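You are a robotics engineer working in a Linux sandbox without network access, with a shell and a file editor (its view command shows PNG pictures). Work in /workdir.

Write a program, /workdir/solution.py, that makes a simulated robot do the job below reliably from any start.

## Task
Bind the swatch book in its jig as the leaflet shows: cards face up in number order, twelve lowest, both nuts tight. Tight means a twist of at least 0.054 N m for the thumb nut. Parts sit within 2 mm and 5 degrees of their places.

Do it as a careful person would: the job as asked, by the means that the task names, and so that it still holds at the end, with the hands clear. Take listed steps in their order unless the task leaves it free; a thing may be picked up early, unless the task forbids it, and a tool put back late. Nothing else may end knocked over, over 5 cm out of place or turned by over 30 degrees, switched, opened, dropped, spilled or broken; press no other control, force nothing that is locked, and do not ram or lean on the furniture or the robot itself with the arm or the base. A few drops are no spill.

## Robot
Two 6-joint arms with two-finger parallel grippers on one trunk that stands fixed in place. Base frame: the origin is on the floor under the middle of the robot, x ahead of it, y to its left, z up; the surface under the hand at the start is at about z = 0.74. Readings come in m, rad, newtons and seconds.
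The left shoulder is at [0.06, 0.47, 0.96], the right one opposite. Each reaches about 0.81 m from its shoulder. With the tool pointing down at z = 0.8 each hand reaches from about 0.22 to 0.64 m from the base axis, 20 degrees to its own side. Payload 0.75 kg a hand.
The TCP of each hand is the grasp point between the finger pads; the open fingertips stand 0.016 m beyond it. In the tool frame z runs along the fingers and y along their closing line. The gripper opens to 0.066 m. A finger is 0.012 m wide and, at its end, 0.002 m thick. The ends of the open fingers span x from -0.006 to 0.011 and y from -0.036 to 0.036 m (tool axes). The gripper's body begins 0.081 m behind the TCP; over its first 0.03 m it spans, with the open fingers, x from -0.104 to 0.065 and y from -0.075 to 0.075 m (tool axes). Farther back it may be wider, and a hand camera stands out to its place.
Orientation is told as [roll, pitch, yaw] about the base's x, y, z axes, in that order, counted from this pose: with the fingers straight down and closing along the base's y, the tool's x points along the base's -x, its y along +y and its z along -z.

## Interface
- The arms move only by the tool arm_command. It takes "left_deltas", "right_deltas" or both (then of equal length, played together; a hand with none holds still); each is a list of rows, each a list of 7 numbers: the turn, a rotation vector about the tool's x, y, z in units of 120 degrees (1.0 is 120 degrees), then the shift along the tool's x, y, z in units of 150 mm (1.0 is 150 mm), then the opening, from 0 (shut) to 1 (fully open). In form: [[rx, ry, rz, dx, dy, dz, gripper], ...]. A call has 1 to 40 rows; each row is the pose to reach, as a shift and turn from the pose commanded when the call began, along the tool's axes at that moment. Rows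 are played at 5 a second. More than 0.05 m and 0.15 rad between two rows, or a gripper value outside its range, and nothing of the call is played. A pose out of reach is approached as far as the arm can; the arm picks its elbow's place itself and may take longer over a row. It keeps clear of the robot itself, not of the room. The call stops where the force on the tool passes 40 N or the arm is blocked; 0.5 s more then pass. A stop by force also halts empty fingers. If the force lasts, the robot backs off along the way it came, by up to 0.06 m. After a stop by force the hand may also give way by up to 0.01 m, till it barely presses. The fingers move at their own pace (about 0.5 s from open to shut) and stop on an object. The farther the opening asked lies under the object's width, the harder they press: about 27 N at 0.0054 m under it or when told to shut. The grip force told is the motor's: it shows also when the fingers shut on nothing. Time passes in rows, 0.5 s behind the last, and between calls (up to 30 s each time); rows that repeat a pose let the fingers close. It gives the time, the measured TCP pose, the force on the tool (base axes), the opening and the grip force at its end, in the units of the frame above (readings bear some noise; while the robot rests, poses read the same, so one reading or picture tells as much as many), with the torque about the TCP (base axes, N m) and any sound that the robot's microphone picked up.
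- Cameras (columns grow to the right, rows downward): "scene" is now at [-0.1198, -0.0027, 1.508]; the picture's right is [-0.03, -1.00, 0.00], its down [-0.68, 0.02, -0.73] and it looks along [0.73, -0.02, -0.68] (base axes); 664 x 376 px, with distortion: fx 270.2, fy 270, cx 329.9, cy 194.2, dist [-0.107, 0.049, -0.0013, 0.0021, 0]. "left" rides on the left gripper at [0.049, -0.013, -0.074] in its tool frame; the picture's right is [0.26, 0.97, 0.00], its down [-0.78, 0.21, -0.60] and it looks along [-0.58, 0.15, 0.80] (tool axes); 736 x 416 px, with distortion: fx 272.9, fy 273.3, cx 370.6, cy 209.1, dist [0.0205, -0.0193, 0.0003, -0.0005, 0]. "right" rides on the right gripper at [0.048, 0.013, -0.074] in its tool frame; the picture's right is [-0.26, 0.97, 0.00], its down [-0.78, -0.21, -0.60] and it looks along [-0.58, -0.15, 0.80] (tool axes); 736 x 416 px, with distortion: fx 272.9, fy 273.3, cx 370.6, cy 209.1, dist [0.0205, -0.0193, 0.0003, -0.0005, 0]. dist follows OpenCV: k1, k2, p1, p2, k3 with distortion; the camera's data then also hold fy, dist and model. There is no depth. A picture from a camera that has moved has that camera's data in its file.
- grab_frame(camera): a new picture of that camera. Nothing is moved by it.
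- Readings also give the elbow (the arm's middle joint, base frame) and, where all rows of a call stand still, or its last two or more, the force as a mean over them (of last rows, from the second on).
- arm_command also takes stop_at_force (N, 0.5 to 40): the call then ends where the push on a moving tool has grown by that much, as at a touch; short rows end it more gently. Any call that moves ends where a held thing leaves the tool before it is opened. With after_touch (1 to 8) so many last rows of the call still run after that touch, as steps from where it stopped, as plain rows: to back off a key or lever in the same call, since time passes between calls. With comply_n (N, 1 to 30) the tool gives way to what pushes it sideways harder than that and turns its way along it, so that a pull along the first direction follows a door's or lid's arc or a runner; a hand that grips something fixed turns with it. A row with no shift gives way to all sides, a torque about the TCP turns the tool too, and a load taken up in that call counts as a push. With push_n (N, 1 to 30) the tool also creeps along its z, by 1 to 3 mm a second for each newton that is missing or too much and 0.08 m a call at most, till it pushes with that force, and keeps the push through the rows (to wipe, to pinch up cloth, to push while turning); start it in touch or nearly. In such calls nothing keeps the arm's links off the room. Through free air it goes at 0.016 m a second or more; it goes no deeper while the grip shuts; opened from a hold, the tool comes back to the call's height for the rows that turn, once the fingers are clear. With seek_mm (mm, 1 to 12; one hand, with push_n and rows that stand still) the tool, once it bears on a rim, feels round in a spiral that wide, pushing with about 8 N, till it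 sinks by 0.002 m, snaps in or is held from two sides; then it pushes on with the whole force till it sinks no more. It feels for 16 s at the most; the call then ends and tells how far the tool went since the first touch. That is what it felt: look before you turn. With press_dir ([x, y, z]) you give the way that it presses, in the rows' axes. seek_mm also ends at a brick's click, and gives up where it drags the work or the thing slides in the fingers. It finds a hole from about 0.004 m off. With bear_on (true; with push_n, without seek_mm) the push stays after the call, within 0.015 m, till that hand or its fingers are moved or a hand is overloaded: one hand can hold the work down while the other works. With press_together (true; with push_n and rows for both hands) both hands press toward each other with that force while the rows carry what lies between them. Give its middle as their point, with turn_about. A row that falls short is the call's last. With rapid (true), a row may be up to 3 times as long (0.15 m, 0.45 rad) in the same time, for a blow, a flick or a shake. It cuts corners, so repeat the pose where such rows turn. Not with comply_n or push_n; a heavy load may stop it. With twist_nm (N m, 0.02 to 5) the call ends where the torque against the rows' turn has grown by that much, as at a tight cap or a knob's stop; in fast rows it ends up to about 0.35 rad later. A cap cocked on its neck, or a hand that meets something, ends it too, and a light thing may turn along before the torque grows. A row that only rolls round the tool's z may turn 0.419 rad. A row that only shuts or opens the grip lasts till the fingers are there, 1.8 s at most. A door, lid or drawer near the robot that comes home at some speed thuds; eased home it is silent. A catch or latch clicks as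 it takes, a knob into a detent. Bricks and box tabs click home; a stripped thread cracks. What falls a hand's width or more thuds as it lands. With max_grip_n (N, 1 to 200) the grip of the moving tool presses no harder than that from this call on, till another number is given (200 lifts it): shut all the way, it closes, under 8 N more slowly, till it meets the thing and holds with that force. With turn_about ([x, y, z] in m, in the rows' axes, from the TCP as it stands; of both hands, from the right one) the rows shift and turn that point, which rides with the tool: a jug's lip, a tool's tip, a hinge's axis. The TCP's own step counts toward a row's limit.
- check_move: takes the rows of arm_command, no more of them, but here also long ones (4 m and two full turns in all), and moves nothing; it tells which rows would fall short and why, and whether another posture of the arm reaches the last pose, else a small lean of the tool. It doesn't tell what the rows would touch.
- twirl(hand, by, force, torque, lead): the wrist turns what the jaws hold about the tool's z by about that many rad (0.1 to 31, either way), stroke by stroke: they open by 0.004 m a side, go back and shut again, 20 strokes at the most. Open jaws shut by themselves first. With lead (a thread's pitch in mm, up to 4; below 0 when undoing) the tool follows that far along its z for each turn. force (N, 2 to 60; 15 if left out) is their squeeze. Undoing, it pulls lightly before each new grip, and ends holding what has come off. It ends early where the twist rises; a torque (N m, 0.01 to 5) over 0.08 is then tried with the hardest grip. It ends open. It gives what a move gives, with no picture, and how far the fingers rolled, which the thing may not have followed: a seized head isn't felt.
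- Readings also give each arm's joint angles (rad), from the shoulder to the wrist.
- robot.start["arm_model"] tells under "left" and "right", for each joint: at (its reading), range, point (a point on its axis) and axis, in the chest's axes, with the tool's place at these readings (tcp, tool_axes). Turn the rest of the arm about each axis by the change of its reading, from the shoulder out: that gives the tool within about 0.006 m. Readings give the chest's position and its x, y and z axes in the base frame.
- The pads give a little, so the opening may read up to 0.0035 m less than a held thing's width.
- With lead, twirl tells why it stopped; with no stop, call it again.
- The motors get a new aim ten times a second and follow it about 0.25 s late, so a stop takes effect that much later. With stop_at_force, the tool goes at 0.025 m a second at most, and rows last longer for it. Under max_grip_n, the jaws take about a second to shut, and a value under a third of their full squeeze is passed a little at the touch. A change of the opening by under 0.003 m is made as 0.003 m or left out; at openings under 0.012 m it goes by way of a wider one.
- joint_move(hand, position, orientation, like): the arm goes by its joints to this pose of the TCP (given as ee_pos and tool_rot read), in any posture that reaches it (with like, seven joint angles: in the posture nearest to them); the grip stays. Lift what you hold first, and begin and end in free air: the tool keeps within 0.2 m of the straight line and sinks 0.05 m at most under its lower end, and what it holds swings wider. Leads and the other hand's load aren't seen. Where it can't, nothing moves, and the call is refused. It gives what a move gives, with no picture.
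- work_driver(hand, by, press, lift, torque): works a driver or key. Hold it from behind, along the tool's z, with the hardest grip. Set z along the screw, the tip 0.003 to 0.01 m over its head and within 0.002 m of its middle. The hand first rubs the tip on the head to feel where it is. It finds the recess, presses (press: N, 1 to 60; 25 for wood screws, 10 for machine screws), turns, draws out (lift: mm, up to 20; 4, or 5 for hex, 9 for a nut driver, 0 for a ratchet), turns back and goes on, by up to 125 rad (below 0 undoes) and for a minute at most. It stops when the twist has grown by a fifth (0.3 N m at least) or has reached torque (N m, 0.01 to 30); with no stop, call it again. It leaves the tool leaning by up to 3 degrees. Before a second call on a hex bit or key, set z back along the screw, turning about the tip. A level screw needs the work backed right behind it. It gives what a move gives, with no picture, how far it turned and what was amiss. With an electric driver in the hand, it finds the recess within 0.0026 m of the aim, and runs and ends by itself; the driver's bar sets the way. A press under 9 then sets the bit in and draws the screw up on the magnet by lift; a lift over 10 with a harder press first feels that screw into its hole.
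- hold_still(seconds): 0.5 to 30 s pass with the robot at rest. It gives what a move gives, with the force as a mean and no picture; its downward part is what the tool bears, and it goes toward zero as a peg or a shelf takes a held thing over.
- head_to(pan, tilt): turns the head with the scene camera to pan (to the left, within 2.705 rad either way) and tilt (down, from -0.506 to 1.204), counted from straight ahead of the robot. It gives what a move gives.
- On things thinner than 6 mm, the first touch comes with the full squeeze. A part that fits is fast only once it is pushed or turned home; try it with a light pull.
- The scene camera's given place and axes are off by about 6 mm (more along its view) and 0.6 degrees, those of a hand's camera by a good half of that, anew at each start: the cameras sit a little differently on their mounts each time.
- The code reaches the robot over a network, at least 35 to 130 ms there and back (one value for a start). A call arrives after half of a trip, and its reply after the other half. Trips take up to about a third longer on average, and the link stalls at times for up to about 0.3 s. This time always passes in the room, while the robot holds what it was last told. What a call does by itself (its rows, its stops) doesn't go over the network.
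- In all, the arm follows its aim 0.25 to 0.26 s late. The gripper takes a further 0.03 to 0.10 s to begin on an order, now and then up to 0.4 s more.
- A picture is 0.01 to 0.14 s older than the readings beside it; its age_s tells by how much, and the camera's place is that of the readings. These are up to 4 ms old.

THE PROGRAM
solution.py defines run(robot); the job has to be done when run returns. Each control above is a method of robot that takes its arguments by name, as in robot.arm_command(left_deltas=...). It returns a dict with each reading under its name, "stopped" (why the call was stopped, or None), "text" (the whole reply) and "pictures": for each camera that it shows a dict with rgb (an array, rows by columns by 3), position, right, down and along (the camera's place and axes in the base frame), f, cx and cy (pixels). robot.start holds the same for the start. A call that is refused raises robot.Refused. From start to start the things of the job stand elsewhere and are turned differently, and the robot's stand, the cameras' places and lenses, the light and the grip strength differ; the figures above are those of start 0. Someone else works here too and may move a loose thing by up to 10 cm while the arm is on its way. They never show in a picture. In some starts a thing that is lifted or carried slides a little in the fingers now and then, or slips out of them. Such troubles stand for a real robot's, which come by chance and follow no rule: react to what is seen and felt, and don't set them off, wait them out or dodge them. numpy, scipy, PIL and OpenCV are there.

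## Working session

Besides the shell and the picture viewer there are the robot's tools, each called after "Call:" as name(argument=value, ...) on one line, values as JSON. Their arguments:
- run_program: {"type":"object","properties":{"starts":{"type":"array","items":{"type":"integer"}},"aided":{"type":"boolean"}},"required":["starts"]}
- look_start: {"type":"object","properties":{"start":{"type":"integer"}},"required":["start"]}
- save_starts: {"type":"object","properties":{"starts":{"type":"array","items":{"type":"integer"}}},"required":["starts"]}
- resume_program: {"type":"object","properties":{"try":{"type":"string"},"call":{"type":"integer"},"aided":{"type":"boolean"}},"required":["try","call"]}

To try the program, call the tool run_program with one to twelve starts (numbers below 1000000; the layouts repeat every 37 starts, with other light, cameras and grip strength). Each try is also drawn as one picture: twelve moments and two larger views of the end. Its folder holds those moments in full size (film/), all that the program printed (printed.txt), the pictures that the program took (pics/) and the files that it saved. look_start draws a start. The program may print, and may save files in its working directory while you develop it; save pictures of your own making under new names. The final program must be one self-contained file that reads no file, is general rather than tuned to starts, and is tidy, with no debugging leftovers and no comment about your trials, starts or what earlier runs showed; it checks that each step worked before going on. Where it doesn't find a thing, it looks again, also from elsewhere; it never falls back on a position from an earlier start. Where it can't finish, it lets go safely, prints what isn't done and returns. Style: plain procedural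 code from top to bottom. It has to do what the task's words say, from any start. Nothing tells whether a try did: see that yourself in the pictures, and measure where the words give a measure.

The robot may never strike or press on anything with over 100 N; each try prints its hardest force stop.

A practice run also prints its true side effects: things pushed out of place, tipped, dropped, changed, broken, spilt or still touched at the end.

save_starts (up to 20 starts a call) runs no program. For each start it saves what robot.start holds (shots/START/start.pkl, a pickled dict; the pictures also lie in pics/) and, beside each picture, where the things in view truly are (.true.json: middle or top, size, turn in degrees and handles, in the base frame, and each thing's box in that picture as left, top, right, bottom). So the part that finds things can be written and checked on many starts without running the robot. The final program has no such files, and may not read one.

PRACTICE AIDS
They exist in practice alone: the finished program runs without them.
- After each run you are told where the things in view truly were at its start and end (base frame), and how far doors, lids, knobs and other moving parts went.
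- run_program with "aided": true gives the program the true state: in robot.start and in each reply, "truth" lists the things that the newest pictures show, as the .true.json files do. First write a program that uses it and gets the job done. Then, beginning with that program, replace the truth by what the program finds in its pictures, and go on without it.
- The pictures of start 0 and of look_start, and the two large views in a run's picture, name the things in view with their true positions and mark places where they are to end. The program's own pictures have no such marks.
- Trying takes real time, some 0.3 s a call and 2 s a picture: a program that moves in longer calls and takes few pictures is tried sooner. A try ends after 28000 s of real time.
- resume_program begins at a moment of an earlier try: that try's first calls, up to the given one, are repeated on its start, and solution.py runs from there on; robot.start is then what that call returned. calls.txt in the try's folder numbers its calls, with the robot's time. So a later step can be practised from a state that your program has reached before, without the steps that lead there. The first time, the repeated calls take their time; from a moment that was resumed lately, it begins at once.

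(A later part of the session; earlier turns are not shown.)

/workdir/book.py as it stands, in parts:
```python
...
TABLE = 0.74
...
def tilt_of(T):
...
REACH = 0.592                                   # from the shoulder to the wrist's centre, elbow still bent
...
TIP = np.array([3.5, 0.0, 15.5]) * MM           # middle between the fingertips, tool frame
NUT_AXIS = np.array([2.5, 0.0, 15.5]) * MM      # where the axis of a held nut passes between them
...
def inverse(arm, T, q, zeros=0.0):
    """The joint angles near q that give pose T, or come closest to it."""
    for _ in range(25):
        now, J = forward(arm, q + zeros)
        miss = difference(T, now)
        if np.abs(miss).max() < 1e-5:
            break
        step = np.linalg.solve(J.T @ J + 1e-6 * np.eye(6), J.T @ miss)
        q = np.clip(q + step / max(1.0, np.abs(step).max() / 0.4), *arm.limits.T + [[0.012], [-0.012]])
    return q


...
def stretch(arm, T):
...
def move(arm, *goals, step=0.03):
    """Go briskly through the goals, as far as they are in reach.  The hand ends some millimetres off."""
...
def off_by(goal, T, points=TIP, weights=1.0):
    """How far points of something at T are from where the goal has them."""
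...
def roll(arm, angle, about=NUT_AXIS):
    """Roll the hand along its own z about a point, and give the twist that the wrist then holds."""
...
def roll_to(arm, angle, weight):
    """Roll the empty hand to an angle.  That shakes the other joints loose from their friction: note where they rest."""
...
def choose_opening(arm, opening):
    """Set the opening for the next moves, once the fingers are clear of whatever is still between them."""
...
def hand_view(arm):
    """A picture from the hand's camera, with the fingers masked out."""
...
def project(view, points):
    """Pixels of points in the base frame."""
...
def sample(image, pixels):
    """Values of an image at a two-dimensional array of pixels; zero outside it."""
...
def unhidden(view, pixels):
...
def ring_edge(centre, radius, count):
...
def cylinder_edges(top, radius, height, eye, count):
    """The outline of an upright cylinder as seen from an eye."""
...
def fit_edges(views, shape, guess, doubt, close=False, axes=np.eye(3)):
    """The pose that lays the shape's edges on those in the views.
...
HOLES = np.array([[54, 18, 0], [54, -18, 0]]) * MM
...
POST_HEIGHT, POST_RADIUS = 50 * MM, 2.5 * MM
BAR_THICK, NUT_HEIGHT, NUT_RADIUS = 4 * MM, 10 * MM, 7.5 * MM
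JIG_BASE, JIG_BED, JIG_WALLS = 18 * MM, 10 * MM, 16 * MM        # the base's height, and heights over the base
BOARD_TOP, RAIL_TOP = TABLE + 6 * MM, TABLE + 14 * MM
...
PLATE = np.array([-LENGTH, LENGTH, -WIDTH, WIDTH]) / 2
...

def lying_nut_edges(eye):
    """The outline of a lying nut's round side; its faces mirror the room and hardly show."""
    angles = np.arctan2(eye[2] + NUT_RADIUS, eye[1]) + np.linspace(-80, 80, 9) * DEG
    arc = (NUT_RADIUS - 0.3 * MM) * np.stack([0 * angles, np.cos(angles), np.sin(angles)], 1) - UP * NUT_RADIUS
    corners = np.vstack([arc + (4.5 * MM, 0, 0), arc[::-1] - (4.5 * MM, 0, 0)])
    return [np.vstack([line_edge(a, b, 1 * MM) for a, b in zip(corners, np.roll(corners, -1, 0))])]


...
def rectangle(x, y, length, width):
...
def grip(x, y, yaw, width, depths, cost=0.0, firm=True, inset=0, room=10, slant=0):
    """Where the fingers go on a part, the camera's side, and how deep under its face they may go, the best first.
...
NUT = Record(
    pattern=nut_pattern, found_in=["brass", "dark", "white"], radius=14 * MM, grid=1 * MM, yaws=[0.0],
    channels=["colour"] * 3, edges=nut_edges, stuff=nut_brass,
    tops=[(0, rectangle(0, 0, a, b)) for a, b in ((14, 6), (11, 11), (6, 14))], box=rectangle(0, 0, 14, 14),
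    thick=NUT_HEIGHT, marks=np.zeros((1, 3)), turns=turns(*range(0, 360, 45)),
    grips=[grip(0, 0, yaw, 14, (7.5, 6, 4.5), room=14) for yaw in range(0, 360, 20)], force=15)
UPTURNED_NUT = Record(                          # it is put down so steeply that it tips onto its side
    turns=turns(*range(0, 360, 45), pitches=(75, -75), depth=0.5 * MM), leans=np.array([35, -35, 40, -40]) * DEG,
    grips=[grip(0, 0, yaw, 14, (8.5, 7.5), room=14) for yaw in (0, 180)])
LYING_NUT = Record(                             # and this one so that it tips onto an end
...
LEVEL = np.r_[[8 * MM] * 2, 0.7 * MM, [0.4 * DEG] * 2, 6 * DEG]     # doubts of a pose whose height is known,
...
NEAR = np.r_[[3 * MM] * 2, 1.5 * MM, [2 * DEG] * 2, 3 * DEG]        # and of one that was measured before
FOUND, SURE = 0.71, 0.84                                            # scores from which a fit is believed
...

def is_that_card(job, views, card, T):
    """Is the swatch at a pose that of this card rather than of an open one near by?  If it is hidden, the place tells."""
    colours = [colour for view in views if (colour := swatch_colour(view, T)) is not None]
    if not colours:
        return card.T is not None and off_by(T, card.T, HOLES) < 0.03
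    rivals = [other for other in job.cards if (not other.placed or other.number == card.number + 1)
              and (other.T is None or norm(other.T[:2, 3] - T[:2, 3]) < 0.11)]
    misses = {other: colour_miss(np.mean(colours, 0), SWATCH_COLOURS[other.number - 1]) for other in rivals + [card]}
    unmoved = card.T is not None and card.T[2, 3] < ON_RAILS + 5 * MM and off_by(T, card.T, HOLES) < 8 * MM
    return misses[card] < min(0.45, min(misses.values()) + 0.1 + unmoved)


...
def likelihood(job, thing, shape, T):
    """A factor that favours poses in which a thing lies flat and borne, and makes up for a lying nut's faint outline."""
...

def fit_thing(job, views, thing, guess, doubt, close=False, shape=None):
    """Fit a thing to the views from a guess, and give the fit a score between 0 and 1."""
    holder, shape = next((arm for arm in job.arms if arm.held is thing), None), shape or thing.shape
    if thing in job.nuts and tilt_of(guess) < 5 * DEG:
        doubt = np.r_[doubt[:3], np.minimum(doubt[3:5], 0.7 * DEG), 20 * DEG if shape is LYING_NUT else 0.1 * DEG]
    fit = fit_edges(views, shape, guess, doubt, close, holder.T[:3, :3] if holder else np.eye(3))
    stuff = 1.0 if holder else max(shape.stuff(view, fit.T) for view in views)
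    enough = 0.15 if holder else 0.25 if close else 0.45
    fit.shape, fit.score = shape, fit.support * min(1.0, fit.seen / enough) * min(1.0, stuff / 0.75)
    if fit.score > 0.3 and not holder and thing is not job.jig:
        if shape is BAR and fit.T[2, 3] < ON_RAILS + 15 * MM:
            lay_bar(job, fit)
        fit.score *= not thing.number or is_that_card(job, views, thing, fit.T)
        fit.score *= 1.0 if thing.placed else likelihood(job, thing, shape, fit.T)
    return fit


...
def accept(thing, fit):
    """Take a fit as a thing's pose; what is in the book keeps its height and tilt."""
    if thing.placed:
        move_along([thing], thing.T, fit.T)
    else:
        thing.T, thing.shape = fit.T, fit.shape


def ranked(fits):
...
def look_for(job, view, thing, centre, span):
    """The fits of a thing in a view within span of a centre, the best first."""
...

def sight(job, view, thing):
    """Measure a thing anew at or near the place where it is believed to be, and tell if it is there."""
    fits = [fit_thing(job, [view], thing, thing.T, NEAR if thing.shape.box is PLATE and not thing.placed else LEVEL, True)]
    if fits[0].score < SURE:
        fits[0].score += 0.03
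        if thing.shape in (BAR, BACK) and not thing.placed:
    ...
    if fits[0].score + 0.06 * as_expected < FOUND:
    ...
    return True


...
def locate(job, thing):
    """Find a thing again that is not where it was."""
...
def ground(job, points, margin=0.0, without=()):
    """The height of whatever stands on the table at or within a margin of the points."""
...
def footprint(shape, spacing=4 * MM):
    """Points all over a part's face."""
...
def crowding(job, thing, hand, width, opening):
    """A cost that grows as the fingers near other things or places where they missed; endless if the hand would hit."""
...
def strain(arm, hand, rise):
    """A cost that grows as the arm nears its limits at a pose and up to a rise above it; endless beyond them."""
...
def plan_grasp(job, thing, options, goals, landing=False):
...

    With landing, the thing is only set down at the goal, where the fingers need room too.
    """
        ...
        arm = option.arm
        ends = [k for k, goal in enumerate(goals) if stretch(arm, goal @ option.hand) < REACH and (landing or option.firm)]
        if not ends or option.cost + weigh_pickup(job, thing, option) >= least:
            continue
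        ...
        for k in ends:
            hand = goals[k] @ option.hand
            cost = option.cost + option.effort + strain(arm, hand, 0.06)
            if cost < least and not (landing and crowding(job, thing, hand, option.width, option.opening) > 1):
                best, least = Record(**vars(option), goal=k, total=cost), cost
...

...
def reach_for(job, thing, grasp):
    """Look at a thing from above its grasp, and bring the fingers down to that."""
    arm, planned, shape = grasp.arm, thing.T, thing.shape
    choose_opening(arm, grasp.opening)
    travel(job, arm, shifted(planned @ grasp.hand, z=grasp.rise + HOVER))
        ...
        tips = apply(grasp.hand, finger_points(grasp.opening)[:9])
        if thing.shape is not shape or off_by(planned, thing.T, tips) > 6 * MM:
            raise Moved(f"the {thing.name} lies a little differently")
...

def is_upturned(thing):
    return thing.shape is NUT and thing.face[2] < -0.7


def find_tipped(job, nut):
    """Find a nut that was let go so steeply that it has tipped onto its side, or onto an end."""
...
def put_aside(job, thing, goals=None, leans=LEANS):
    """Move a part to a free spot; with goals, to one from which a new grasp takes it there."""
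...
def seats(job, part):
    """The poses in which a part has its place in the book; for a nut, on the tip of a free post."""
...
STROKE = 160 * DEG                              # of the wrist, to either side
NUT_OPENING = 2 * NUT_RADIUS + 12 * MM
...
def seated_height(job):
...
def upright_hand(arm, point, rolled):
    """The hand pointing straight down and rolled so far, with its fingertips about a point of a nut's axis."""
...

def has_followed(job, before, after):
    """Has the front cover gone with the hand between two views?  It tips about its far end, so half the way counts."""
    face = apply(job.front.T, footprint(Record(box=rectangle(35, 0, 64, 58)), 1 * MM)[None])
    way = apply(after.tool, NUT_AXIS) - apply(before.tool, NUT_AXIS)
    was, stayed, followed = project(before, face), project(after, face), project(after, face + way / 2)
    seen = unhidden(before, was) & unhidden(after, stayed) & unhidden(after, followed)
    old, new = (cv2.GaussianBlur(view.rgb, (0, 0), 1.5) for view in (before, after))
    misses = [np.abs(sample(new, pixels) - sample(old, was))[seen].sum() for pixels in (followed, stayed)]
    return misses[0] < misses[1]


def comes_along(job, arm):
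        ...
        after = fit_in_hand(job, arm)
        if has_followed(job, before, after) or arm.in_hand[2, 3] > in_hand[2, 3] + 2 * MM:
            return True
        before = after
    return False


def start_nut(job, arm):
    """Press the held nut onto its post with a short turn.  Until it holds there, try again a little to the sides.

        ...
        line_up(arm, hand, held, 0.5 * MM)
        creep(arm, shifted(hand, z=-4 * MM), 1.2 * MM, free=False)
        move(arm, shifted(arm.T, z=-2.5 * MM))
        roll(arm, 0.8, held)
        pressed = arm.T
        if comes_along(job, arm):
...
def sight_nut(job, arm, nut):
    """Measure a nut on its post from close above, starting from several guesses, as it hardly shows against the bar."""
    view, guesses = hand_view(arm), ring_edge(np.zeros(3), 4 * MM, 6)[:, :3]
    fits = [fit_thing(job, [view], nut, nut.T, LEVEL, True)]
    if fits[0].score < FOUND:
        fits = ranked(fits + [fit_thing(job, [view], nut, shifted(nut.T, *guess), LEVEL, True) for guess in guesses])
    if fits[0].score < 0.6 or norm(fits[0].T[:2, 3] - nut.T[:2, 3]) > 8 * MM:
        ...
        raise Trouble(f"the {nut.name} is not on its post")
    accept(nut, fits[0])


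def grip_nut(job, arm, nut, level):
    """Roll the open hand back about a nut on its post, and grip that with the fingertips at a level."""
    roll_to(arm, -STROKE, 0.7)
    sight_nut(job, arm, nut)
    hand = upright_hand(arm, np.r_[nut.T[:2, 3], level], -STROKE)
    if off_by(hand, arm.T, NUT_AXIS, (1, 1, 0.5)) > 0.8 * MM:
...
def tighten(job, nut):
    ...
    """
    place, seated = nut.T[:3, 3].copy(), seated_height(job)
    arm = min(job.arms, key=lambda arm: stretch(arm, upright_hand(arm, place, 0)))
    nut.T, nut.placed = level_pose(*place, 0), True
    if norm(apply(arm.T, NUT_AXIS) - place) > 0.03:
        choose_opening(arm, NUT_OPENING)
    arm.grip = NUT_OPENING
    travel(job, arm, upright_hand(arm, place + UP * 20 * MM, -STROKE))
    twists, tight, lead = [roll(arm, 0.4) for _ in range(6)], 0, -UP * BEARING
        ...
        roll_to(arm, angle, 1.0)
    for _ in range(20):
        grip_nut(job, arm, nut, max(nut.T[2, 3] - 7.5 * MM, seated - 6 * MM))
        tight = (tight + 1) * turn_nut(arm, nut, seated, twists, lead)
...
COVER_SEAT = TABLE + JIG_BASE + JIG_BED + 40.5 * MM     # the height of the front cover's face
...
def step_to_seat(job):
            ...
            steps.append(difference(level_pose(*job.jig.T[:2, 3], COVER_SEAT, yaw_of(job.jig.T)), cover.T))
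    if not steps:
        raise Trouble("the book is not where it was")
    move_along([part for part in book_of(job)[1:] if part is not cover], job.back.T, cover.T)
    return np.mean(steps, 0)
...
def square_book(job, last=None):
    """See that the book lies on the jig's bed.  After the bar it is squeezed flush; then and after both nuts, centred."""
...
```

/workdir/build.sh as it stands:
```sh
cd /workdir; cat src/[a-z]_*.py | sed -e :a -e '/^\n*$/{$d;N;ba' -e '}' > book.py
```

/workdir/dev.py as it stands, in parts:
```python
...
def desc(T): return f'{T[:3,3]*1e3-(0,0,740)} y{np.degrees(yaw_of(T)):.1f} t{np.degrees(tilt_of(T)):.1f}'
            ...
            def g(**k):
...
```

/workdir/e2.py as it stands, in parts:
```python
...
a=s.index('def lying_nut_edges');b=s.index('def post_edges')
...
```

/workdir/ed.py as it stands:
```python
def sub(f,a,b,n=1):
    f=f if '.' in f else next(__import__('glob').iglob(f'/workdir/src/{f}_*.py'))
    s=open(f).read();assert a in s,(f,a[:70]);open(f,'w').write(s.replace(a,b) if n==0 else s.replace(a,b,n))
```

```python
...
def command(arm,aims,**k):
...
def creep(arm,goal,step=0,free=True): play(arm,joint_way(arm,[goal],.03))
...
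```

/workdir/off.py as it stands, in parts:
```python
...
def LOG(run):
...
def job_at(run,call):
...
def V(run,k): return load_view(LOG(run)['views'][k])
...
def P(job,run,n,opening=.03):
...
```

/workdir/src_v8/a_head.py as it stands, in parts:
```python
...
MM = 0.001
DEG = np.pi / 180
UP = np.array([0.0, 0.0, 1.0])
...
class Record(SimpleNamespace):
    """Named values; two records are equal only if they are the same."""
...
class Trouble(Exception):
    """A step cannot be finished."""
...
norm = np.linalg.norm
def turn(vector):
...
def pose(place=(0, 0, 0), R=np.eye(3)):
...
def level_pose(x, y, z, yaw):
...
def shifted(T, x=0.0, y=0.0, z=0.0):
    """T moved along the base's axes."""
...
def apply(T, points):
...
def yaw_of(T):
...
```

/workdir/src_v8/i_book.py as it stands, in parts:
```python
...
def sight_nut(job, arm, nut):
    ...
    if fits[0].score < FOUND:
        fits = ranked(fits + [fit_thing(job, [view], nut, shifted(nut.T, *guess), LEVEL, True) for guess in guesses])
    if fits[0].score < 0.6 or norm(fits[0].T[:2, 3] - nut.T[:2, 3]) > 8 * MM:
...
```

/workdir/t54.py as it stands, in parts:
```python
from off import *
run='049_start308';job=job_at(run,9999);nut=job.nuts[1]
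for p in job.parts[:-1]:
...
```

```bash
cd /workdir
cat > e1.py <<'E'
from ed import sub
# ---- the nut's collar
sub('d','''def lying_nut_edges(eye):''','''def upturned_nut_edges(eye):
    return [cylinder_edges(-UP * COLLAR_HEIGHT, NUT_RADIUS, NUT_HEIGHT - COLLAR_HEIGHT - 0.3 * MM, eye, 32),
            ring_edge(np.zeros(3), COLLAR_RADIUS, 32), ring_edge(np.zeros(3), POST_RADIUS + 0.2 * MM, 16)]


def lying_nut_edges(eye):''')
sub('d','''JIG_BASE, JIG_BED, JIG_WALLS =''','''COLLAR_HEIGHT, COLLAR_RADIUS = 2.5 * MM, 5.8 * MM               # of a nut's lower end
JIG_BASE, JIG_BED, JIG_WALLS =''')
sub('d','''    turns=turns(*range(0, 360, 45), pitches=(75, -75), depth=0.5 * MM), leans=np.array([35, -35, 40, -40]) * DEG,
    grips=[grip(0, 0, yaw, 14, (8.5, 7.5), room=14) for yaw in (0, 180)])''',
'''    channels=NUT.channels, edges=upturned_nut_edges, leans=np.array([35, -35, 40, -40]) * DEG,
    turns=[tip @ spin for tip in turns(*range(0, 360, 45), pitches=(75, -75), depth=0.5 * MM) for spin in NUT.turns[:4]],
    grips=[grip(0, 0, yaw, 14, (8.5, 7.5), room=14) for yaw in range(0, 360, 45)])''')
sub('g','''        ends = [k for k, goal in enumerate(goals) if stretch(arm, goal @ option.hand) < REACH and (landing or option.firm)]
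''','''        hands = [goal @ option.hand for goal in goals]
        ends = [k for k, hand in enumerate(hands)
                if stretch(arm, hand) < REACH and (abs(hand[2, 1]) < 0.3 if landing else option.firm)]
''')
sub('g','''            hand = goals[k] @ option.hand
            cost = option.cost + option.effort + strain(arm, hand, 0.06)
            if cost < least and not (landing and crowding(job, thing, hand, option.width, option.opening) > 1):''',
'''            cost = option.cost + option.effort + strain(arm, hands[k], 0.06)
            if cost < least and not (landing and crowding(job, thing, hands[k], option.width, option.opening) > 1):''')
sub('g','''where the fingers need room too.''','''where the fingers need room too and must be level.''')
sub('h','''def is_upturned(thing):
    return thing.shape is NUT and thing.face[2] < -0.7


''','')
sub('f','''def is_that_card(''','''def is_upturned(thing):
    return thing.shape is NUT and thing.face[2] < -0.7


def is_that_card(''')
sub('f','''def fit_thing(job, views, thing, guess, doubt, close=False, shape=None):''','''def fit_loose_nut(views, nut, guess, doubt, close):
    """Fit a standing nut with its collar down and up.  If one way is clearly the better, the fit tells its face."""
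    down, up = (fit_edges(views, model, guess, doubt, close) for model in (NUT, UPTURNED_NUT))
    fit, lead = down if down.support > up.support else up, down.support - up.support
    if fit.support > 0.88 and not -0.08 < lead < 0.14:
        fit.face = UP * np.sign(lead)
    fit.T = fit.T @ level_pose(0, 0, 0, yaw_of(nut.T) - yaw_of(fit.T))
    return fit


def fit_thing(job, views, thing, guess, doubt, close=False, shape=None):''')
sub('f','''    fit = fit_edges(views, shape, guess, doubt, close, holder.T[:3, :3] if holder else np.eye(3))
''','''    if holder:
        fit = fit_edges(views, UPTURNED_NUT if is_upturned(thing) else shape, guess, doubt, close, holder.T[:3, :3])
    elif shape is NUT and thing.T is not None and not thing.placed:
        fit = fit_loose_nut(views, thing, guess, doubt, close)
    else:
        fit = fit_edges(views, shape, guess, doubt, close)
''')
sub('f','''        thing.T, thing.shape = fit.T, fit.shape
''','''        thing.T, thing.shape, thing.face = fit.T, fit.shape, getattr(fit, "face", thing.face)
''')
sub('h','''    arm, planned, shape = grasp.arm, thing.T, thing.shape
''','''    arm, planned, shape, upturned = grasp.arm, thing.T, thing.shape, is_upturned(thing)
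''')
sub('h','''        if thing.shape is not shape or off_by(planned, thing.T, tips) > 6 * MM:''',
'''        if thing.shape is not shape or is_upturned(thing) != upturned or off_by(planned, thing.T, tips) > 6 * MM:''')
# ---- starting a nut
sub('i','''def has_followed(job, before, after):
    """Has the front cover gone with the hand between two views?  It tips about its far end, so half the way counts."""
    face = apply(job.front.T, footprint(Record(box=rectangle(35, 0, 64, 58)), 1 * MM)[None])
    way = apply(after.tool, NUT_AXIS) - apply(before.tool, NUT_AXIS)
    was, stayed, followed = project(before, face), project(after, face), project(after, face + way / 2)
    seen = unhidden(before, was) & unhidden(after, stayed) & unhidden(after, followed)
    old, new = (cv2.GaussianBlur(view.rgb, (0, 0), 1.5) for view in (before, after))
    misses = [np.abs(sample(new, pixels) - sample(old, was))[seen].sum() for pixels in (followed, stayed)]
    return misses[0] < misses[1]
''','''def mismatches(job, before, after, motions):
    """How badly each of some motions of the book's top explains the change from one view to another."""
    face = apply(job.front.T, footprint(Record(box=rectangle(35, 0, 64, 58)), 1 * MM)[None])
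    was, places = project(before, face), [project(after, apply(motion, face)) for motion in motions]
    seen = unhidden(before, was) & np.all([unhidden(after, pixels) for pixels in places], 0)
    old, new = (cv2.GaussianBlur(view.rgb, (0, 0), 1.5) for view in (before, after))
    return [np.abs(sample(new, pixels) - sample(old, was))[seen].sum() for pixels in places]


def has_followed(job, before, after):
    """Has the book gone with the hand between two views?  It tips about its far end, so half the way counts."""
    way = apply(after.tool, NUT_AXIS) - apply(before.tool, NUT_AXIS)
    followed, stayed = mismatches(job, before, after, [pose(way / 2), np.eye(4)])
    return followed < stayed


def has_swung(job, before, after):
    """Has the book turned about the nut between two views of that?"""
    swings = [level_pose(*after.nut, 0, yaw * DEG) @ level_pose(*-before.nut, 0, 0) for yaw in (0, 12, -12)]
    stayed, *swung = mismatches(job, before, after, swings)
    return stayed > 0.85 * min(swung)
''')
sub('i','''        if has_followed(job, before, after) or arm.in_hand[2, 3] > in_hand[2, 3] + 2 * MM:
            return True
        before = after
    return False
''','''        if has_followed(job, before, after):
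            return True
        before = after
    return arm.in_hand[2, 3] > in_hand[2, 3] + 3 * MM


def press_on(arm, hand, about):
    """Press the held nut onto its post from a pose on the tip, with a short turn; harder as long as it stays up."""
    creep(arm, shifted(hand, z=-4 * MM), 1.2 * MM, free=False)
    move(arm, shifted(arm.T, z=-2.5 * MM))
    for _ in range(3):
        roll(arm, 0.27, about)
        if (height := arm.T[2, 3] - hand[2, 3] + 1.5 * MM) > 0.5 * MM:
            command(arm, [shifted(arm.aim, z=-min(height, 3 * MM))])
''')
sub('i','''        creep(arm, shifted(hand, z=-4 * MM), 1.2 * MM, free=False)
        move(arm, shifted(arm.T, z=-2.5 * MM))
        roll(arm, 0.8, held)
        pressed = arm.T''','''        press_on(arm, hand, held)
        pressed = arm.T''')
sub('i','''    """Press the held nut onto its post with a short turn.  Until it holds there, try again a little to the sides.''',
'''    """Set the held nut on its post.  Until it holds there, try again a little to the sides.''')
# ---- the strokes
sub('i','''    """Measure a nut on its post from close above, starting from several guesses, as it hardly shows against the bar."""
''','''    """Measure a nut on its post from close above, starting from several guesses, as it hardly shows against the bar.

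    Gives the view, with the nut's place.
    """
''')
sub('i','''    accept(nut, fits[0])


def grip_nut(job, arm, nut, level):
    """Roll the open hand back about a nut on its post, and grip that with the fingertips at a level."""
    roll_to(arm, -STROKE, 0.7)
    sight_nut(job, arm, nut)
''','''    accept(nut, fits[0])
    view.nut = nut.T[:2, 3].copy()
    return view


def grip_nut(arm, nut, level):
    """Grip a nut on its post with the hand rolled back and the fingertips at a level."""
''')
sub('i','''    place, seated = nut.T[:3, 3].copy(), seated_height(job)
    arm = min(job.arms, key=lambda arm: stretch(arm, upright_hand(arm, place, 0)))
    nut.T, nut.placed = level_pose(*place, 0), True
    if norm(apply(arm.T, NUT_AXIS) - place) > 0.03:
        choose_opening(arm, NUT_OPENING)
    arm.grip = NUT_OPENING
''','''    nut.T, nut.placed = level_pose(*apply(job.back.T, HOLES[job.nuts.index(nut)])[:2], nut.T[2, 3], 0), True
    square_book(job)
    place, seated, first = nut.T[:3, 3].copy(), seated_height(job), None
    arm = min(job.arms, key=lambda arm: stretch(arm, upright_hand(arm, place, 0)))
    choose_opening(arm, NUT_OPENING)
''')
sub('i','''    for _ in range(20):
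        grip_nut(job, arm, nut, max(''','''    for _ in range(25):
        roll_to(arm, -STROKE, 0.7)
        view = sight_nut(job, arm, nut)
        first = first or view
        if has_swung(job, first, view):
            raise Trouble(f"the book has turned with the {nut.name}")
        grip_nut(arm, nut, max(''')
sub('i','''    if not steps:
        raise Trouble("the book is not where it was")''','''    if not steps:
        locate(job, job.jig)
        raise Trouble("the book is not where it was")''')
E
python e1.py && sh build.sh && awk 'length>124' src/*.py; grep -n "^class Record\|^Record\|Record =" src/a_head.py; cat t46.py | head -40
```

```text
22:class Record(SimpleNamespace):
from off import *
import time
for run,call in (('047_start306',1258),('047_start304',1000),('047_start305',1200),('047_start307',1000),('047_start304',100),('047_start305',100),('047_start307',100)):
    job=job_at(run,call)
    for nut in job.nuts:
        if nut.placed or nut.T is None: continue
        if run=='047_start306' and nut is job.nuts[0]: job.arms[0].held=None;nut.T=level_pose(.444,.0389,.8182,0)
        nut.face=-UP
        def pick(job,t,g): print(run,call,t.name,desc(t.T),g.arm.side,f'cost {g.total:.1f} lean {tilt_of(g.hand)/DEG:.0f}',end=' ');job.g=g
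        def sd(job,arm,spot): print('->',desc(spot),'lean',round(tilt_of(spot@job.g.hand)/DEG),'tips z',apply(spot@job.g.hand,TIP)[2]*1e3-740)
        book.pick=pick;book.set_down=sd;book.rake=lambda *a:print('rake');t=time.time()
        try: put_aside(job,nut)
        except Trouble as e: print(run,call,nut.name,desc(nut.T),e)
        print(f'   {time.time()-t:.1f}s')
```

```bash
cd /workdir && cat > t56.py <<'E'
from off import *
import re
from multiprocessing import Pool
def ratio(job,a,b):
    sw=[level_pose(*b.nut,0,y*DEG)@level_pose(*-a.nut,0,0) for y in (0,12,-12)];m=mismatches(job,a,b,sw);return m[0]/min(m[1:])
def one(run):
    L=LOG(run);out=[];first=None;job=job_at(run,9999);cover=None
    for k,d in enumerate(L['views']):
        for m in d['marks']:
            if not isinstance(m[0],str): cover=shifted(m[1],z=.039);first=None
        if d['tag']=='sight_nut' and d['marks'] and d['marks'][0][0]=='NUT':
            v=V(run,k);v.nut=d['marks'][0][1][:2,3];job.front.T=cover
            if first is None or first.side!=v.side: first=v;out.append('|')
            else: out.append(f'{ratio(job,first,v):.2f}')
    return run+' '+' '.join(out)
with Pool(4) as p:
    for s in p.imap(one,'046_start301 047_start304 047_start305 047_start307'.split()): print(s[:330])
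run='049_start311';job=job_at(run,9999);job.front.T=level_pose(.369,-.0425,COVER_SEAT,88.5*DEG)
nut=job.nuts[0];nut.placed=True;nut.T=job.front.T@pose((.054,.018,.019));first=None
for p in job.parts[:-2]: p.placed=True
for n in (815,829,849,861,875):
    try:
        book.hand_view=lambda a:P(job,run,n,.027);v=sight_nut(job,job.arms[0],nut);first=first or v;print(n,v.nut,round(ratio(job,first,v),2))
    except Exception as e: print(n,e)
E
python t56.py; python pl.py 049_start311 1100 1330 | cut -c1-64 | tail -22 | paste - -
```

```text
046_start301 | 0.26 0.30 0.52 0.43 0.58 0.56 0.73 | 0.53 0.65 0.74 0.84 0.86 1.06 0.98
047_start304 | 0.40 0.53 0.48 0.55 0.55 0.64 0.45 | 0.51 0.52 0.47 0.46 0.45 0.49 0.54
047_start305 | 0.61 0.46 0.57 0.65 0.56 0.58 0.50 | 0.48 0.47 0.54 0.42 0.51 0.50 0.52
047_start307 | 0.31 0.36 0.33 0.39 0.42 0.41 0.50 | 0.47 0.37 0.37 0.44 0.45 0.39 0.45
815 [0.35 0.02] 0.0
829 [0.35 0.02] 0.61
849 the first nut is not on its post
861 list index out of range
875 list index out of range
866 l 809 1202.0 [360.3  31.9  82.3] yaw -78 lean 3	881 l 824 1220.0 [361.3  39.7  79.9] yaw -77 lean 2
886 r 829 1231.7 [341.1 -48.2 176.2] yaw -153 lean 1	888 r 831 1235.5 [361.  -56.9 174.8] yaw -88 lean 1
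890 r 833 1239.2 [315.9 -60.3 252. ] yaw -153 lean 0	892 r 835 1243.0 [361.9 -88.  256. ] yaw -88 lean 1
894 r 837 1248.8 [335.7 -22.6 176.2] yaw 157 lean 2	896 r 839 1256.3 [384.5 -57.1 174.9] yaw -43 lean 1
899 r 841 1262.0 [346.3 -44.5 165.8] yaw -153 lean 1	901 r 843 1265.9 [361.7 -55.7 166.4] yaw -88 lean 0
903 r 845 1269.6 [315.5 -60.1 250.1] yaw -153 lean 0	905 r 847 1273.5 [361.1 -89.4 258.8] yaw -88 lean 1
907 r 849 1279.4 [334.5 -23.9 175.1] yaw 157 lean 1	909 r 851 1286.9 [385.1 -56.3 178.5] yaw -43 lean 2
911 r 853 1292.7 [345.7 -45.3 167.3] yaw -153 lean 1	913 r 855 1296.4 [362.2 -56.4 168.6] yaw -88 lean 1
915 r 857 1300.2 [314.2 -59.7 253. ] yaw -153 lean 1	917 r 859 1303.9 [361.5 -90.9 258.7] yaw -88 lean 1
919 r 861 1309.8 [334.  -23.3 175.5] yaw 157 lean 1	921 r 863 1317.3 [386.5 -55.9 176. ] yaw -43 lean 2
923 r 865 1323.0 [344.  -45.1 166.4] yaw -153 lean 1	925 r 867 1326.8 [360.3 -56.3 167.1] yaw -88 lean 1
```

```bash
cd /workdir && cat > t57.py <<'E'
from off import *
import time
run='049_start308';job=job_at(run,9999);nut=job.nuts[1]
job.jig.T=level_pose(.399,-.088,TABLE+JIG_BASE,88*DEG)
for p in job.parts[:-1]: p.T=seats(job,p)[0];p.placed=True
job.nuts[0].T[2,3]=seated_height(job)
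for n in (1507,1540,1542,1545,1560,1562,1568,1584,1587,1610,1632,1121,1124):
    nut.T=level_pose(.343,-.266,BOARD_TOP+.010,.7) if n>1200 else level_pose(.392,-.060,COVER_SEAT+.01,0);nut.face=UP;nut.shape=NUT
    print(n,book.sight(job,P(job,run,n,.028),nut),nut.shape is NUT,desc(nut.T),nut.face[2],end=' | ')
print()
for T in (level_pose(.3415,-.2693,BOARD_TOP+.010,.7),level_pose(.3946,-.063,COVER_SEAT+.01,0),level_pose(.41,-.09,COVER_SEAT+.01,0),level_pose(.40,-.15,COVER_SEAT+.01,0),level_pose(.47,-.05,TABLE+.01,0),level_pose(.445,-.09,TABLE+JIG_BASE+.01,0)):
    nut.T=T;nut.face=-UP;nut.shape=NUT
    def pick(job,t,g): print(desc(t.T),g.arm.side,f'cost {g.total:.1f} lean {tilt_of(g.hand)/DEG:.0f}',end=' ');job.g=g
    def sd(job,arm,spot): print('->',desc(spot),'lean',round(tilt_of(spot@job.g.hand)/DEG),'tips z',apply(spot@job.g.hand,TIP)[2]*1e3-740,end='')
    book.pick=pick;book.set_down=sd;book.rake=lambda *a:print('rake');t=time.time()
    try: put_aside(job,nut)
    except Trouble as e: print(desc(nut.T),e,end='')
    print(f'   {time.time()-t:.1f}s')
E
python t57.py
```

```text
1507 True True [ 341.92 -268.12   12.8 ] y40.2 t18.9 -1.0 | 1540 True True [ 343.29 -270.38   10.12] y40.1 t0.0 1.0 | 1542 True True [ 342.49 -267.67   10.1 ] y40.1 t0.0 1.0 | 1545 True True [ 341.03 -269.62   16.85] y40.1 t0.0 1.0 | 1560 True True [ 343.61 -270.23   10.16] y40.1 t0.0 1.0 | 1562 True True [ 342.33 -267.78   10.1 ] y40.1 t0.0 -1.0 | 1568 True True [ 341.06 -269.47   16.1 ] y40.1 t0.1 1.0 | 1584 True True [ 342.37 -267.74   10.11] y40.1 t0.0 1.0 | 1587 True True [ 341.41 -269.44   17.49] y40.1 t0.1 1.0 | 1610 True True [ 341.42 -269.01   15.15] y40.1 t15.5 -1.0 | 1632 True True [ 341.33 -269.56   16.88] y40.1 t0.0 1.0 | 1121 True True [394.49 -63.38  79.95] y-0.0 t0.0 -1.0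 | 1124 True True [394.26 -64.    81.36] y-0.0 t0.0 1.0 | 
[ 341.5 -269.3   16. ] y40.1 t0.0 right cost 2.7 lean 35 -> [ 385.95 -313.7    15.63] y70.6 t75.0 lean 40 tips z 13.484386805576833   0.4s
[394.6 -63.   78.5] y0.0 t0.0 right cost 2.9 lean 35 -> [ 387.68 -270.58   15.63] y-14.5 t75.0 lean 40 tips z 13.484386805576833   0.4s
[410.  -90.   78.5] y0.0 t0.0 right cost 2.9 lean 35 -> [ 387.68 -270.58   15.63] y-14.5 t75.0 lean 40 tips z 13.484386805576833   0.4s
[ 400.  -150.    78.5] y0.0 t0.0 right cost 2.8 lean 35 -> [ 387.68 -270.58   15.63] y-0.0 t75.0 lean 40 tips z 13.484386805576833   0.5s
[470. -50.  10.] y0.0 t0.0 right cost 4.6 lean 0 -> [ 386.43 -313.74   16.  ] y0.0 t0.0 lean 0 tips z 10.0   4.3s
[445. -90.  28.] y0.0 t0.0 right cost 3.9 lean 35 -> [ 387.68 -270.58   15.63] y165.5 t75.0 lean 40 tips z 13.484386805576833   0.4s
```

```bash
cd /workdir && python - <<'E'
from ed import sub
sub('i','''    place, seated, first = nut.T[:3, 3].copy(), seated_height(job), None
''','''    place, seated, view = nut.T[:3, 3].copy(), seated_height(job), None
''')
sub('i','''        view = sight_nut(job, arm, nut)
        first = first or view
        if has_swung(job, first, view):
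''','''        before, view = view, sight_nut(job, arm, nut)
        if before and has_swung(job, before, view):
''')
E
sh build.sh; cat > t58.py <<'E'
from off import *
run='049_start308';job=job_at(run,9999);nut=job.nuts[1]
job.jig.T=level_pose(.399,-.088,TABLE+JIG_BASE,88*DEG)
for p in job.parts[:-1]: p.T=seats(job,p)[0];p.placed=True
print([desc(b.T) for b in job.boards],ground(job,np.array([[.3415,-.2693,0]]),0,[nut]))
v=P(job,run,1538,.066);im=v.lens['rgb'][...,::-1].copy()
for z,b in job.boards[1].shape.tops:
    cv2.polylines(im,[project(v,apply(job.boards[1].T,[(b[0],b[2],z),(b[1],b[2],z),(b[1],b[3],z),(b[0],b[3],z)])).round().astype(np.int32)],True,(0,255,0),1)
cv2.imwrite('pics/m.png',im)
E
python t58.py
```

```text
['[525.19 210.79   6.  ] y84.4 t0.0', '[ 527.54 -346.9     6.  ] y88.4 t0.0'] [0.74]
```

View /workdir/pics/m.png

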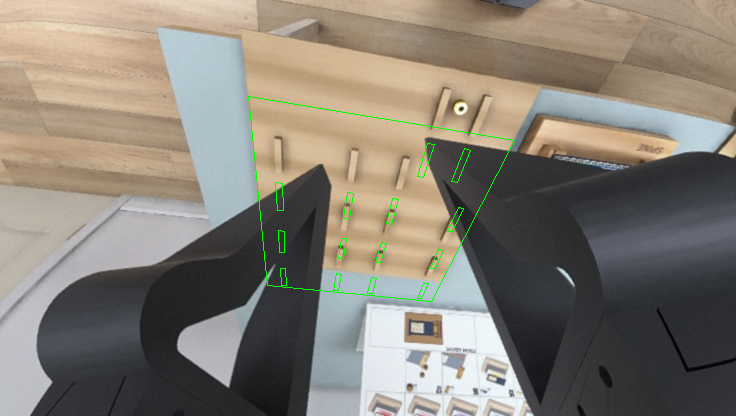

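```bash
cd /workdir && sed -i 's/^job.nuts\[0\].T\[2,3\]=seated_height(job)/&;job.boards[1].T=shifted(job.boards[1].T,x=-.065)/' t57.py && python t57.py
```

```text
1507 True True [ 341.16 -269.69   17.21] y40.1 t6.5 -1.0 | 1540 True True [ 341.52 -269.95   16.05] y40.1 t0.0 1.0 | 1542 True True [ 341.48 -269.21   15.71] y40.1 t0.0 1.0 | 1545 True True [ 341.03 -269.62   16.85] y40.1 t0.0 1.0 | 1560 True True [ 341.78 -269.82   15.61] y40.1 t0.0 -1.0 | 1562 True True [ 341.48 -269.05   14.75] y40.1 t0.0 1.0 | 1568 True True [ 341.06 -269.47   16.1 ] y40.1 t0.1 1.0 | 1584 True True [ 341.48 -269.33   15.71] y40.1 t0.0 1.0 | 1587 True True [ 341.41 -269.44   17.49] y40.1 t0.1 1.0 | 1610 True True [ 340.61 -271.08   21.24] y40.1 t10.7 -1.0 | 1632 True True [ 341.33 -269.56   16.88] y40.1 t0.0 1.0 | 1121 True True [394.49 -63.38  79.95] y-0.0 t0.0 -1.0 | 1124 True True [394.26 -64.    81.36] y-0.0 t0.0 1.0 | 
[ 341.5 -269.3   16. ] y40.1 t0.0 right cost 2.9 lean 35 -> [ 335.31 -313.78   15.63] y54.6 t75.0 lean 40 tips z 14.769962024949905   0.4s
[394.6 -63.   78.5] y0.0 t0.0 right cost 2.9 lean 35 -> [ 336.87 -270.98   15.63] y-14.5 t75.0 lean 40 tips z 13.484386805576833   0.4s
[410.  -90.   78.5] y0.0 t0.0 right cost 2.9 lean 35 -> [ 336.87 -270.98   15.63] y-14.5 t75.0 lean 40 tips z 13.484386805576833   0.4s
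[ 400.  -150.    78.5] y0.0 t0.0 right cost 2.8 lean 35 -> [ 336.87 -270.98   15.63] y-0.0 t75.0 lean 40 tips z 13.484386805576833   0.6s
[470. -50.  10.] y0.0 t0.0 right cost 4.6 lean 0 -> [ 335.63 -314.15   16.  ] y0.0 t0.0 lean 0 tips z 10.0   4.4s
[445. -90.  28.] y0.0 t0.0 right cost 3.9 lean 35 -> [ 336.87 -270.98   15.63] y165.5 t75.0 lean 40 tips z 13.484386805576833   0.4s
```

```bash
cd /workdir && cat > t59.py <<'E'
from off import *
run='049_start308';job=job_at(run,9999);nut=job.nuts[1]
job.jig.T=level_pose(.399,-.088,TABLE+JIG_BASE,88*DEG)
for p in job.parts[:-1]: p.T=seats(job,p)[0];p.placed=True
job.nuts[0].T[2,3]=seated_height(job);job.boards[1].T=shifted(job.boards[1].T,x=-.065)
for n in (1507,1542,1545,1562,1568,1610):
  for g in ((.343,-.266),(.342,-.268),(.3415,-.2693)):
    nut.T=level_pose(*g,BOARD_TOP+.010,.7);nut.face=UP;nut.shape=NUT;v=P(job,run,n,.028)
    f=book.fit_thing(job,[v],nut,nut.T,LEVEL,True);print(n,f'{f.score:.2f} sup {f.support:.2f} lik {likelihood(job,nut,NUT,f.T)}',desc(f.T),getattr(f,'face',[0]*3)[2],end=' | ')
  print('\n    ',[f'{f.score:.2f}/{f.support:.2f} {desc(f.T)}' for f in look_for(job,v,nut,nut.T[:3,3],.03)[:3]])
E
python t59.py
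```

```text
1507 0.41 sup 0.53 lik 1.0 [ 343.47 -266.51   15.96] y40.1 t0.0 0 | 1507 0.93 sup 0.93 lik 1.0 [ 341.4  -269.31   16.01] y40.1 t0.0 -1.0 | 1507 0.93 sup 0.93 lik 1.0 [ 341.4  -269.31   16.01] y40.1 t0.0 -1.0 | 
     ['0.94/0.94 [ 341.4  -269.33   16.02] y40.1 t0.0', '0.49/0.62 [ 342.49 -267.37    9.12] y40.1 t0.0']
1542 0.28 sup 0.56 lik 1.0 [ 343.94 -265.6    15.99] y40.1 t0.0 0 | 1542 0.93 sup 0.93 lik 1.0 [ 341.42 -269.31   16.03] y40.1 t0.0 -1.0 | 1542 0.93 sup 0.93 lik 1.0 [ 341.43 -269.31   16.03] y40.1 t0.0 -1.0 | 
     ['0.94/0.94 [ 341.51 -269.16   15.54] y40.1 t0.0', '0.94/0.94 [ 341.44 -269.31   16.04] y40.1 t0.0', '0.52/0.65 [ 342.84 -266.53    5.96] y40.1 t0.1']
1545 0.33 sup 0.54 lik 1.0 [ 342.92 -264.77   16.  ] y40.1 t0.0 0 | 1545 0.95 sup 0.95 lik 1.0 [ 341.17 -269.36   16.05] y40.1 t0.0 -1.0 | 1545 0.94 sup 0.94 lik 1.0 [ 341.16 -269.36   16.06] y40.1 t0.0 -1.0 | 
     ['0.94/0.94 [ 341.1  -269.42   16.28] y40.1 t0.0', '0.94/0.94 [ 341.13 -269.35   16.07] y40.1 t0.0', '0.48/0.61 [ 342.21 -267.89    9.48] y40.1 t0.1']
1562 0.24 sup 0.56 lik 1.0 [ 343.74 -265.32   16.04] y40.1 t0.0 0 | 1562 0.96 sup 0.96 lik 1.0 [ 341.27 -269.41   16.01] y40.1 t0.0 -1.0 | 1562 0.96 sup 0.96 lik 1.0 [ 341.26 -269.41   16.02] y40.1 t0.0 -1.0 | 
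     ['0.94/0.94 [ 341.45 -269.11   14.96] y40.1 t0.0', '0.94/0.94 [ 341.27 -269.39   16.03] y40.1 t0.0', '0.53/0.66 [ 342.87 -266.61    5.32] y40.1 t0.1']
1568 0.29 sup 0.52 lik 1.0 [ 343.33 -265.31   16.01] y40.1 t0.0 0 | 1568 0.93 sup 0.93 lik 1.0 [ 341.09 -269.44   16.04] y40.1 t0.0 -1.0 | 1568 0.93 sup 0.93 lik 1.0 [ 341.09 -269.44   16.04] y40.1 t0.0 -1.0 | 
     ['0.94/0.94 [ 341.09 -269.38   15.85] y40.1 t0.0', '0.94/0.94 [ 341.08 -269.44   16.04] y40.1 t0.0', '0.40/0.50 [ 341.94 -267.02    7.23] y40.1 t0.0']
1610 0.37 sup 0.56 lik 1.0 [ 343.66 -265.44   16.  ] y40.1 t0.0 0 | 1610 0.93 sup 0.93 lik 1.0 [ 341.34 -269.29   16.05] y40.1 t0.0 -1.0 | 1610 0.93 sup 0.93 lik 1.0 [ 341.33 -269.29   16.05] y40.1 t0.0 -1.0 | 
     ['0.94/0.94 [ 341.33 -269.3    16.09] y40.1 t0.0', '0.94/0.94 [ 341.33 -269.28   16.06] y40.1 t0.0']
```

```bash
cd /workdir && python - <<'E'
from ed import sub
sub('f','''def sight(job, view, thing):
    """Measure a thing anew at or near the place where it is believed to be, and tell if it is there."""
    fits = [fit_thing(job, [view], thing, thing.T, NEAR if thing.shape.box is PLATE and not thing.placed else LEVEL, True)]
''','''def fits_around(job, view, nut):
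    """Fits of a nut from guesses all round its place, as its rings are easily taken for one another."""
    return [fit_thing(job, [view], nut, shifted(nut.T, *guess), LEVEL, True)
            for guess in ring_edge(np.zeros(3), 4 * MM, 6)[:, :3]]


def sight(job, view, thing):
    """Measure a thing anew at or near the place where it is believed to be, and tell if it is there."""
    fits = [fit_thing(job, [view], thing, thing.T, NEAR if thing.shape.box is PLATE and not thing.placed else LEVEL, True)]
    if fits[0].score < SURE and thing.shape is NUT:
        fits += [fit for fit in fits_around(job, view, thing) if fit.score > 0.9]
        fits = ranked(fits)
''')
sub('f','''        fits += [fit for fit in fits_around(job, view, thing) if fit.score > 0.9]
        fits = ranked(fits)
''','''        fits = ranked(fits + [fit for fit in fits_around(job, view, thing) if fit.score > 0.9])
''')
sub('i','''    """Measure a nut on its post from close above, starting from several guesses, as it hardly shows against the bar.

    Gives the view, with the nut's place.
    """
    view, guesses = hand_view(arm), ring_edge(np.zeros(3), 4 * MM, 6)[:, :3]
''','''    """Measure a nut on its post from close above, where it hardly shows against the bar.  Gives the view and its place."""
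    view = hand_view(arm)
''')
sub('i','''ranked(fits + [fit_thing(job, [view], nut, shifted(nut.T, *guess), LEVEL, True) for guess in guesses])''','''ranked(fits + fits_around(job, view, nut))''')
E
sh build.sh; awk 'length>124' src/*.py; python t57.py | head -1; sed -n '/^def tighten/,/^# ---/p' src/i_book.py; sed -n '/^def start_nut/,/^def turn_nut/p' src/i_book.py
```

```text
1507 True True [ 341.39 -269.32   16.01] y40.1 t0.0 -1.0 | 1540 True True [ 341.27 -269.9    15.94] y40.1 t0.0 1.0 | 1542 True True [ 341.43 -269.32   16.03] y40.1 t0.0 -1.0 | 1545 True True [ 341.16 -269.37   16.06] y40.1 t0.0 -1.0 | 1560 True True [ 341.64 -269.77   16.02] y40.1 t0.0 -1.0 | 1562 True True [ 341.27 -269.41   16.01] y40.1 t0.0 -1.0 | 1568 True True [ 341.09 -269.43   16.04] y40.1 t0.0 -1.0 | 1584 True True [ 341.41 -269.38   16.04] y40.1 t0.0 -1.0 | 1587 True True [ 341.61 -268.95   16.07] y40.1 t0.0 -1.0 | 1610 True True [ 341.33 -269.29   16.04] y40.1 t0.0 -1.0 | 1632 True True [ 341.44 -269.31   16.08] y40.1 t0.0 -1.0 | 1121 True True [394.64 -62.85  78.48] y0.0 t0.0 -1.0 | 1124 True True [394.26 -64.    81.36] y-0.0 t0.0 1.0 | 
def tighten(job, nut):
    """Run a nut down its post, stroke by stroke, until two grips in a row have felt it tight.

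    The hand's aim bears down, and leads against the way in which the strokes drag the jig.
    """
    nut.T, nut.placed = level_pose(*apply(job.back.T, HOLES[job.nuts.index(nut)])[:2], nut.T[2, 3], 0), True
    square_book(job)
    place, seated, view = nut.T[:3, 3].copy(), seated_height(job), None
    arm = min(job.arms, key=lambda arm: stretch(arm, upright_hand(arm, place, 0)))
    choose_opening(arm, NUT_OPENING)
    travel(job, arm, upright_hand(arm, place + UP * 20 * MM, -STROKE))
    twists, tight, lead = [roll(arm, 0.4) for _ in range(6)], 0, -UP * BEARING
    for angle in (-STROKE, STROKE):
        roll_to(arm, angle, 1.0)
    for _ in range(25):
        roll_to(arm, -STROKE, 0.7)
        before, view = view, sight_nut(job, arm, nut)
        if before and has_swung(job, before, view):
            raise Trouble(f"the book has turned with the {nut.name}")
        grip_nut(arm, nut, max(nut.T[2, 3] - 7.5 * MM, seated - 6 * MM))
        tight = (tight + 1) * turn_nut(arm, nut, seated, twists, lead)
        drift = (apply(arm.T, NUT_AXIS) - nut.T[:3, 3])[:2]
        nut.T, lead[:2] = shifted(nut.T, *drift), np.clip(lead[:2] - 0.4 * drift, -3 * MM, 3 * MM)
        set_grip(arm, NUT_OPENING)
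        if tight == 2:
            break
    else:
        raise Trouble(f"the {nut.name} does not become tight")
    move_along([thing for thing in book_of(job) if thing is not nut], pose(place), pose(nut.T[:3, 3]))
    nut.T[2, 3] = seated
    let_go(arm)


# ---------------------------------------------------------------- squaring the book
def start_nut(job, arm):
    """Set the held nut on its post.  Until it holds there, try again a little to the sides.

    It takes only with its collar down, so one that holds nowhere is to be turned over.
    """
    nut = arm.held

    def on_tip(offset):
        middle = apply(seats(job, nut)[0], offset - UP * NUT_HEIGHT / 2)
        over_book = wrap(facing_yaw(arm, middle) - yaw_of(job.back.T) - np.pi)
        hand = upright_hand(arm, middle, np.clip(over_book - 0.4, -STROKE, STROKE - 0.8))
        held = apply(arm.in_hand, -UP * NUT_HEIGHT / 2)
        return shifted(hand, *middle - apply(hand, held)), held

    near, far = (ring_edge(np.zeros(3), radius * MM, count)[:, :3] for radius, count in ((1.2, 5), (2.2, 6)))
    for offset in [np.zeros(3), *near[::-1], *far]:
        take_aim(job, arm, on_tip(offset)[0])
        hand, held = on_tip(offset)
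        if norm((held - NUT_AXIS)[:2]) > 4 * MM or tilt_of(arm.in_hand) > 6 * DEG:
            raise Trouble(f"the {nut.name} sits askew in the fingers")
        line_up(arm, hand, held, 0.5 * MM)
        press_on(arm, hand, held)
        pressed = arm.T
        if comes_along(job, arm):
            creep(arm, shifted(pressed, z=-1 * MM), 1.2 * MM, free=False)
            let_go(arm, 22 * MM)
            nut.T[2, 3] = seated_height(job) + THREAD_RUN
            return
        creep(arm, shifted(arm.T, z=7 * MM), 5 * MM, free=False)
    nut.face = -UP
    raise Trouble(f"the {nut.name} does not take on its post")


def sight_nut(job, arm, nut):
    """Measure a nut on its post from close above, where it hardly shows against the bar.  Gives the view and its place."""
    view = hand_view(arm)
    fits = [fit_thing(job, [view], nut, nut.T, LEVEL, True)]
    if fits[0].score < FOUND:
        fits = ranked(fits + fits_around(job, view, nut))
    if fits[0].score < 0.6 or norm(fits[0].T[:2, 3] - nut.T[:2, 3]) > 8 * MM:
        nut.placed = False
        raise Trouble(f"the {nut.name} is not on its post")
    accept(nut, fits[0])
    view.nut = nut.T[:2, 3].copy()
    return view


def grip_nut(arm, nut, level):
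    """Grip a nut on its post with the hand rolled back and the fingertips at a level."""
    hand = upright_hand(arm, np.r_[nut.T[:2, 3], level], -STROKE)
    if off_by(hand, arm.T, NUT_AXIS, (1, 1, 0.5)) > 0.8 * MM:
        settle(arm, hand, 0.7 * MM, NUT_AXIS, 8)
    set_grip(arm, 0)
    if not is_gripping(arm, 2 * NUT_RADIUS):
        raise Trouble(f"the fingers have missed the {nut.name}")


def turn_nut(arm, nut, seated, twists, lead):
```

```bash
cd /workdir && nproc; for d in runs/032_* runs/035_* runs/047_* runs/049_*; do echo $d $(grep -o '^\[[0-9]* [0-9]*s r[0-9]*' $d/log.txt 2>/dev/null | tail -1) $(stat -c %y $d/calls.txt | cut -c12-19) $(tail -1 $d/calls.txt | cut -d' ' -f1-2); done
```

```text
2
runs/032_start41 [340 642s r624 00:00:00 340 642.2
runs/032_start45 [3873 8482s r6771 00:00:00 3873 8482.5
runs/032_start47 [482 896s r808 00:00:00 482 895.7
runs/032_start54 [254 482s r465 00:00:00 254 482.1
runs/032_start56 [3868 7299s r5701 00:00:00 3868 7298.7
runs/032_start58 [488 894s r885 00:00:00 488 894.3
runs/032_start61 [307 580s r535 00:00:00 307 579.6
runs/032_start72 [377 709s r559 00:00:00 378 713.2
runs/035_start112 [343 594s r511 00:00:00 343 593.8
runs/035_start123 [337 589s r487 00:00:00 338 593.2
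runs/035_start135 [250 429s r407 00:00:00 250 429.3
runs/035_start136 [397 682s r614 00:00:00 397 682.4
runs/035_start140 [324 589s r532 00:00:00 324 589.3
runs/035_start142 [273 474s r429 00:00:00 273 473.7
runs/035_start143 [315 557s r533 00:00:00 315 557.0
runs/035_start147 [3 2s r3 00:00:00 4 5.7
runs/047_start304 [1178 1637s r3308 00:00:00 1178 1637.3
runs/047_start305 [1386 2228s r3882 00:00:00 1386 2228.2
runs/047_start306 [1784 2524s r3822 00:00:00 1787 2530.2
runs/047_start307 [1092 1575s r2878 00:00:00 1092 1575.1
runs/049_start308 [104 200s r34 00:00:00 1565 2356.8
runs/049_start309 00:00:00 1195 1748.8
runs/049_start310 00:00:00 1294 1783.4
runs/049_start311 [139 271s r55 00:00:00 960 1566.2
```

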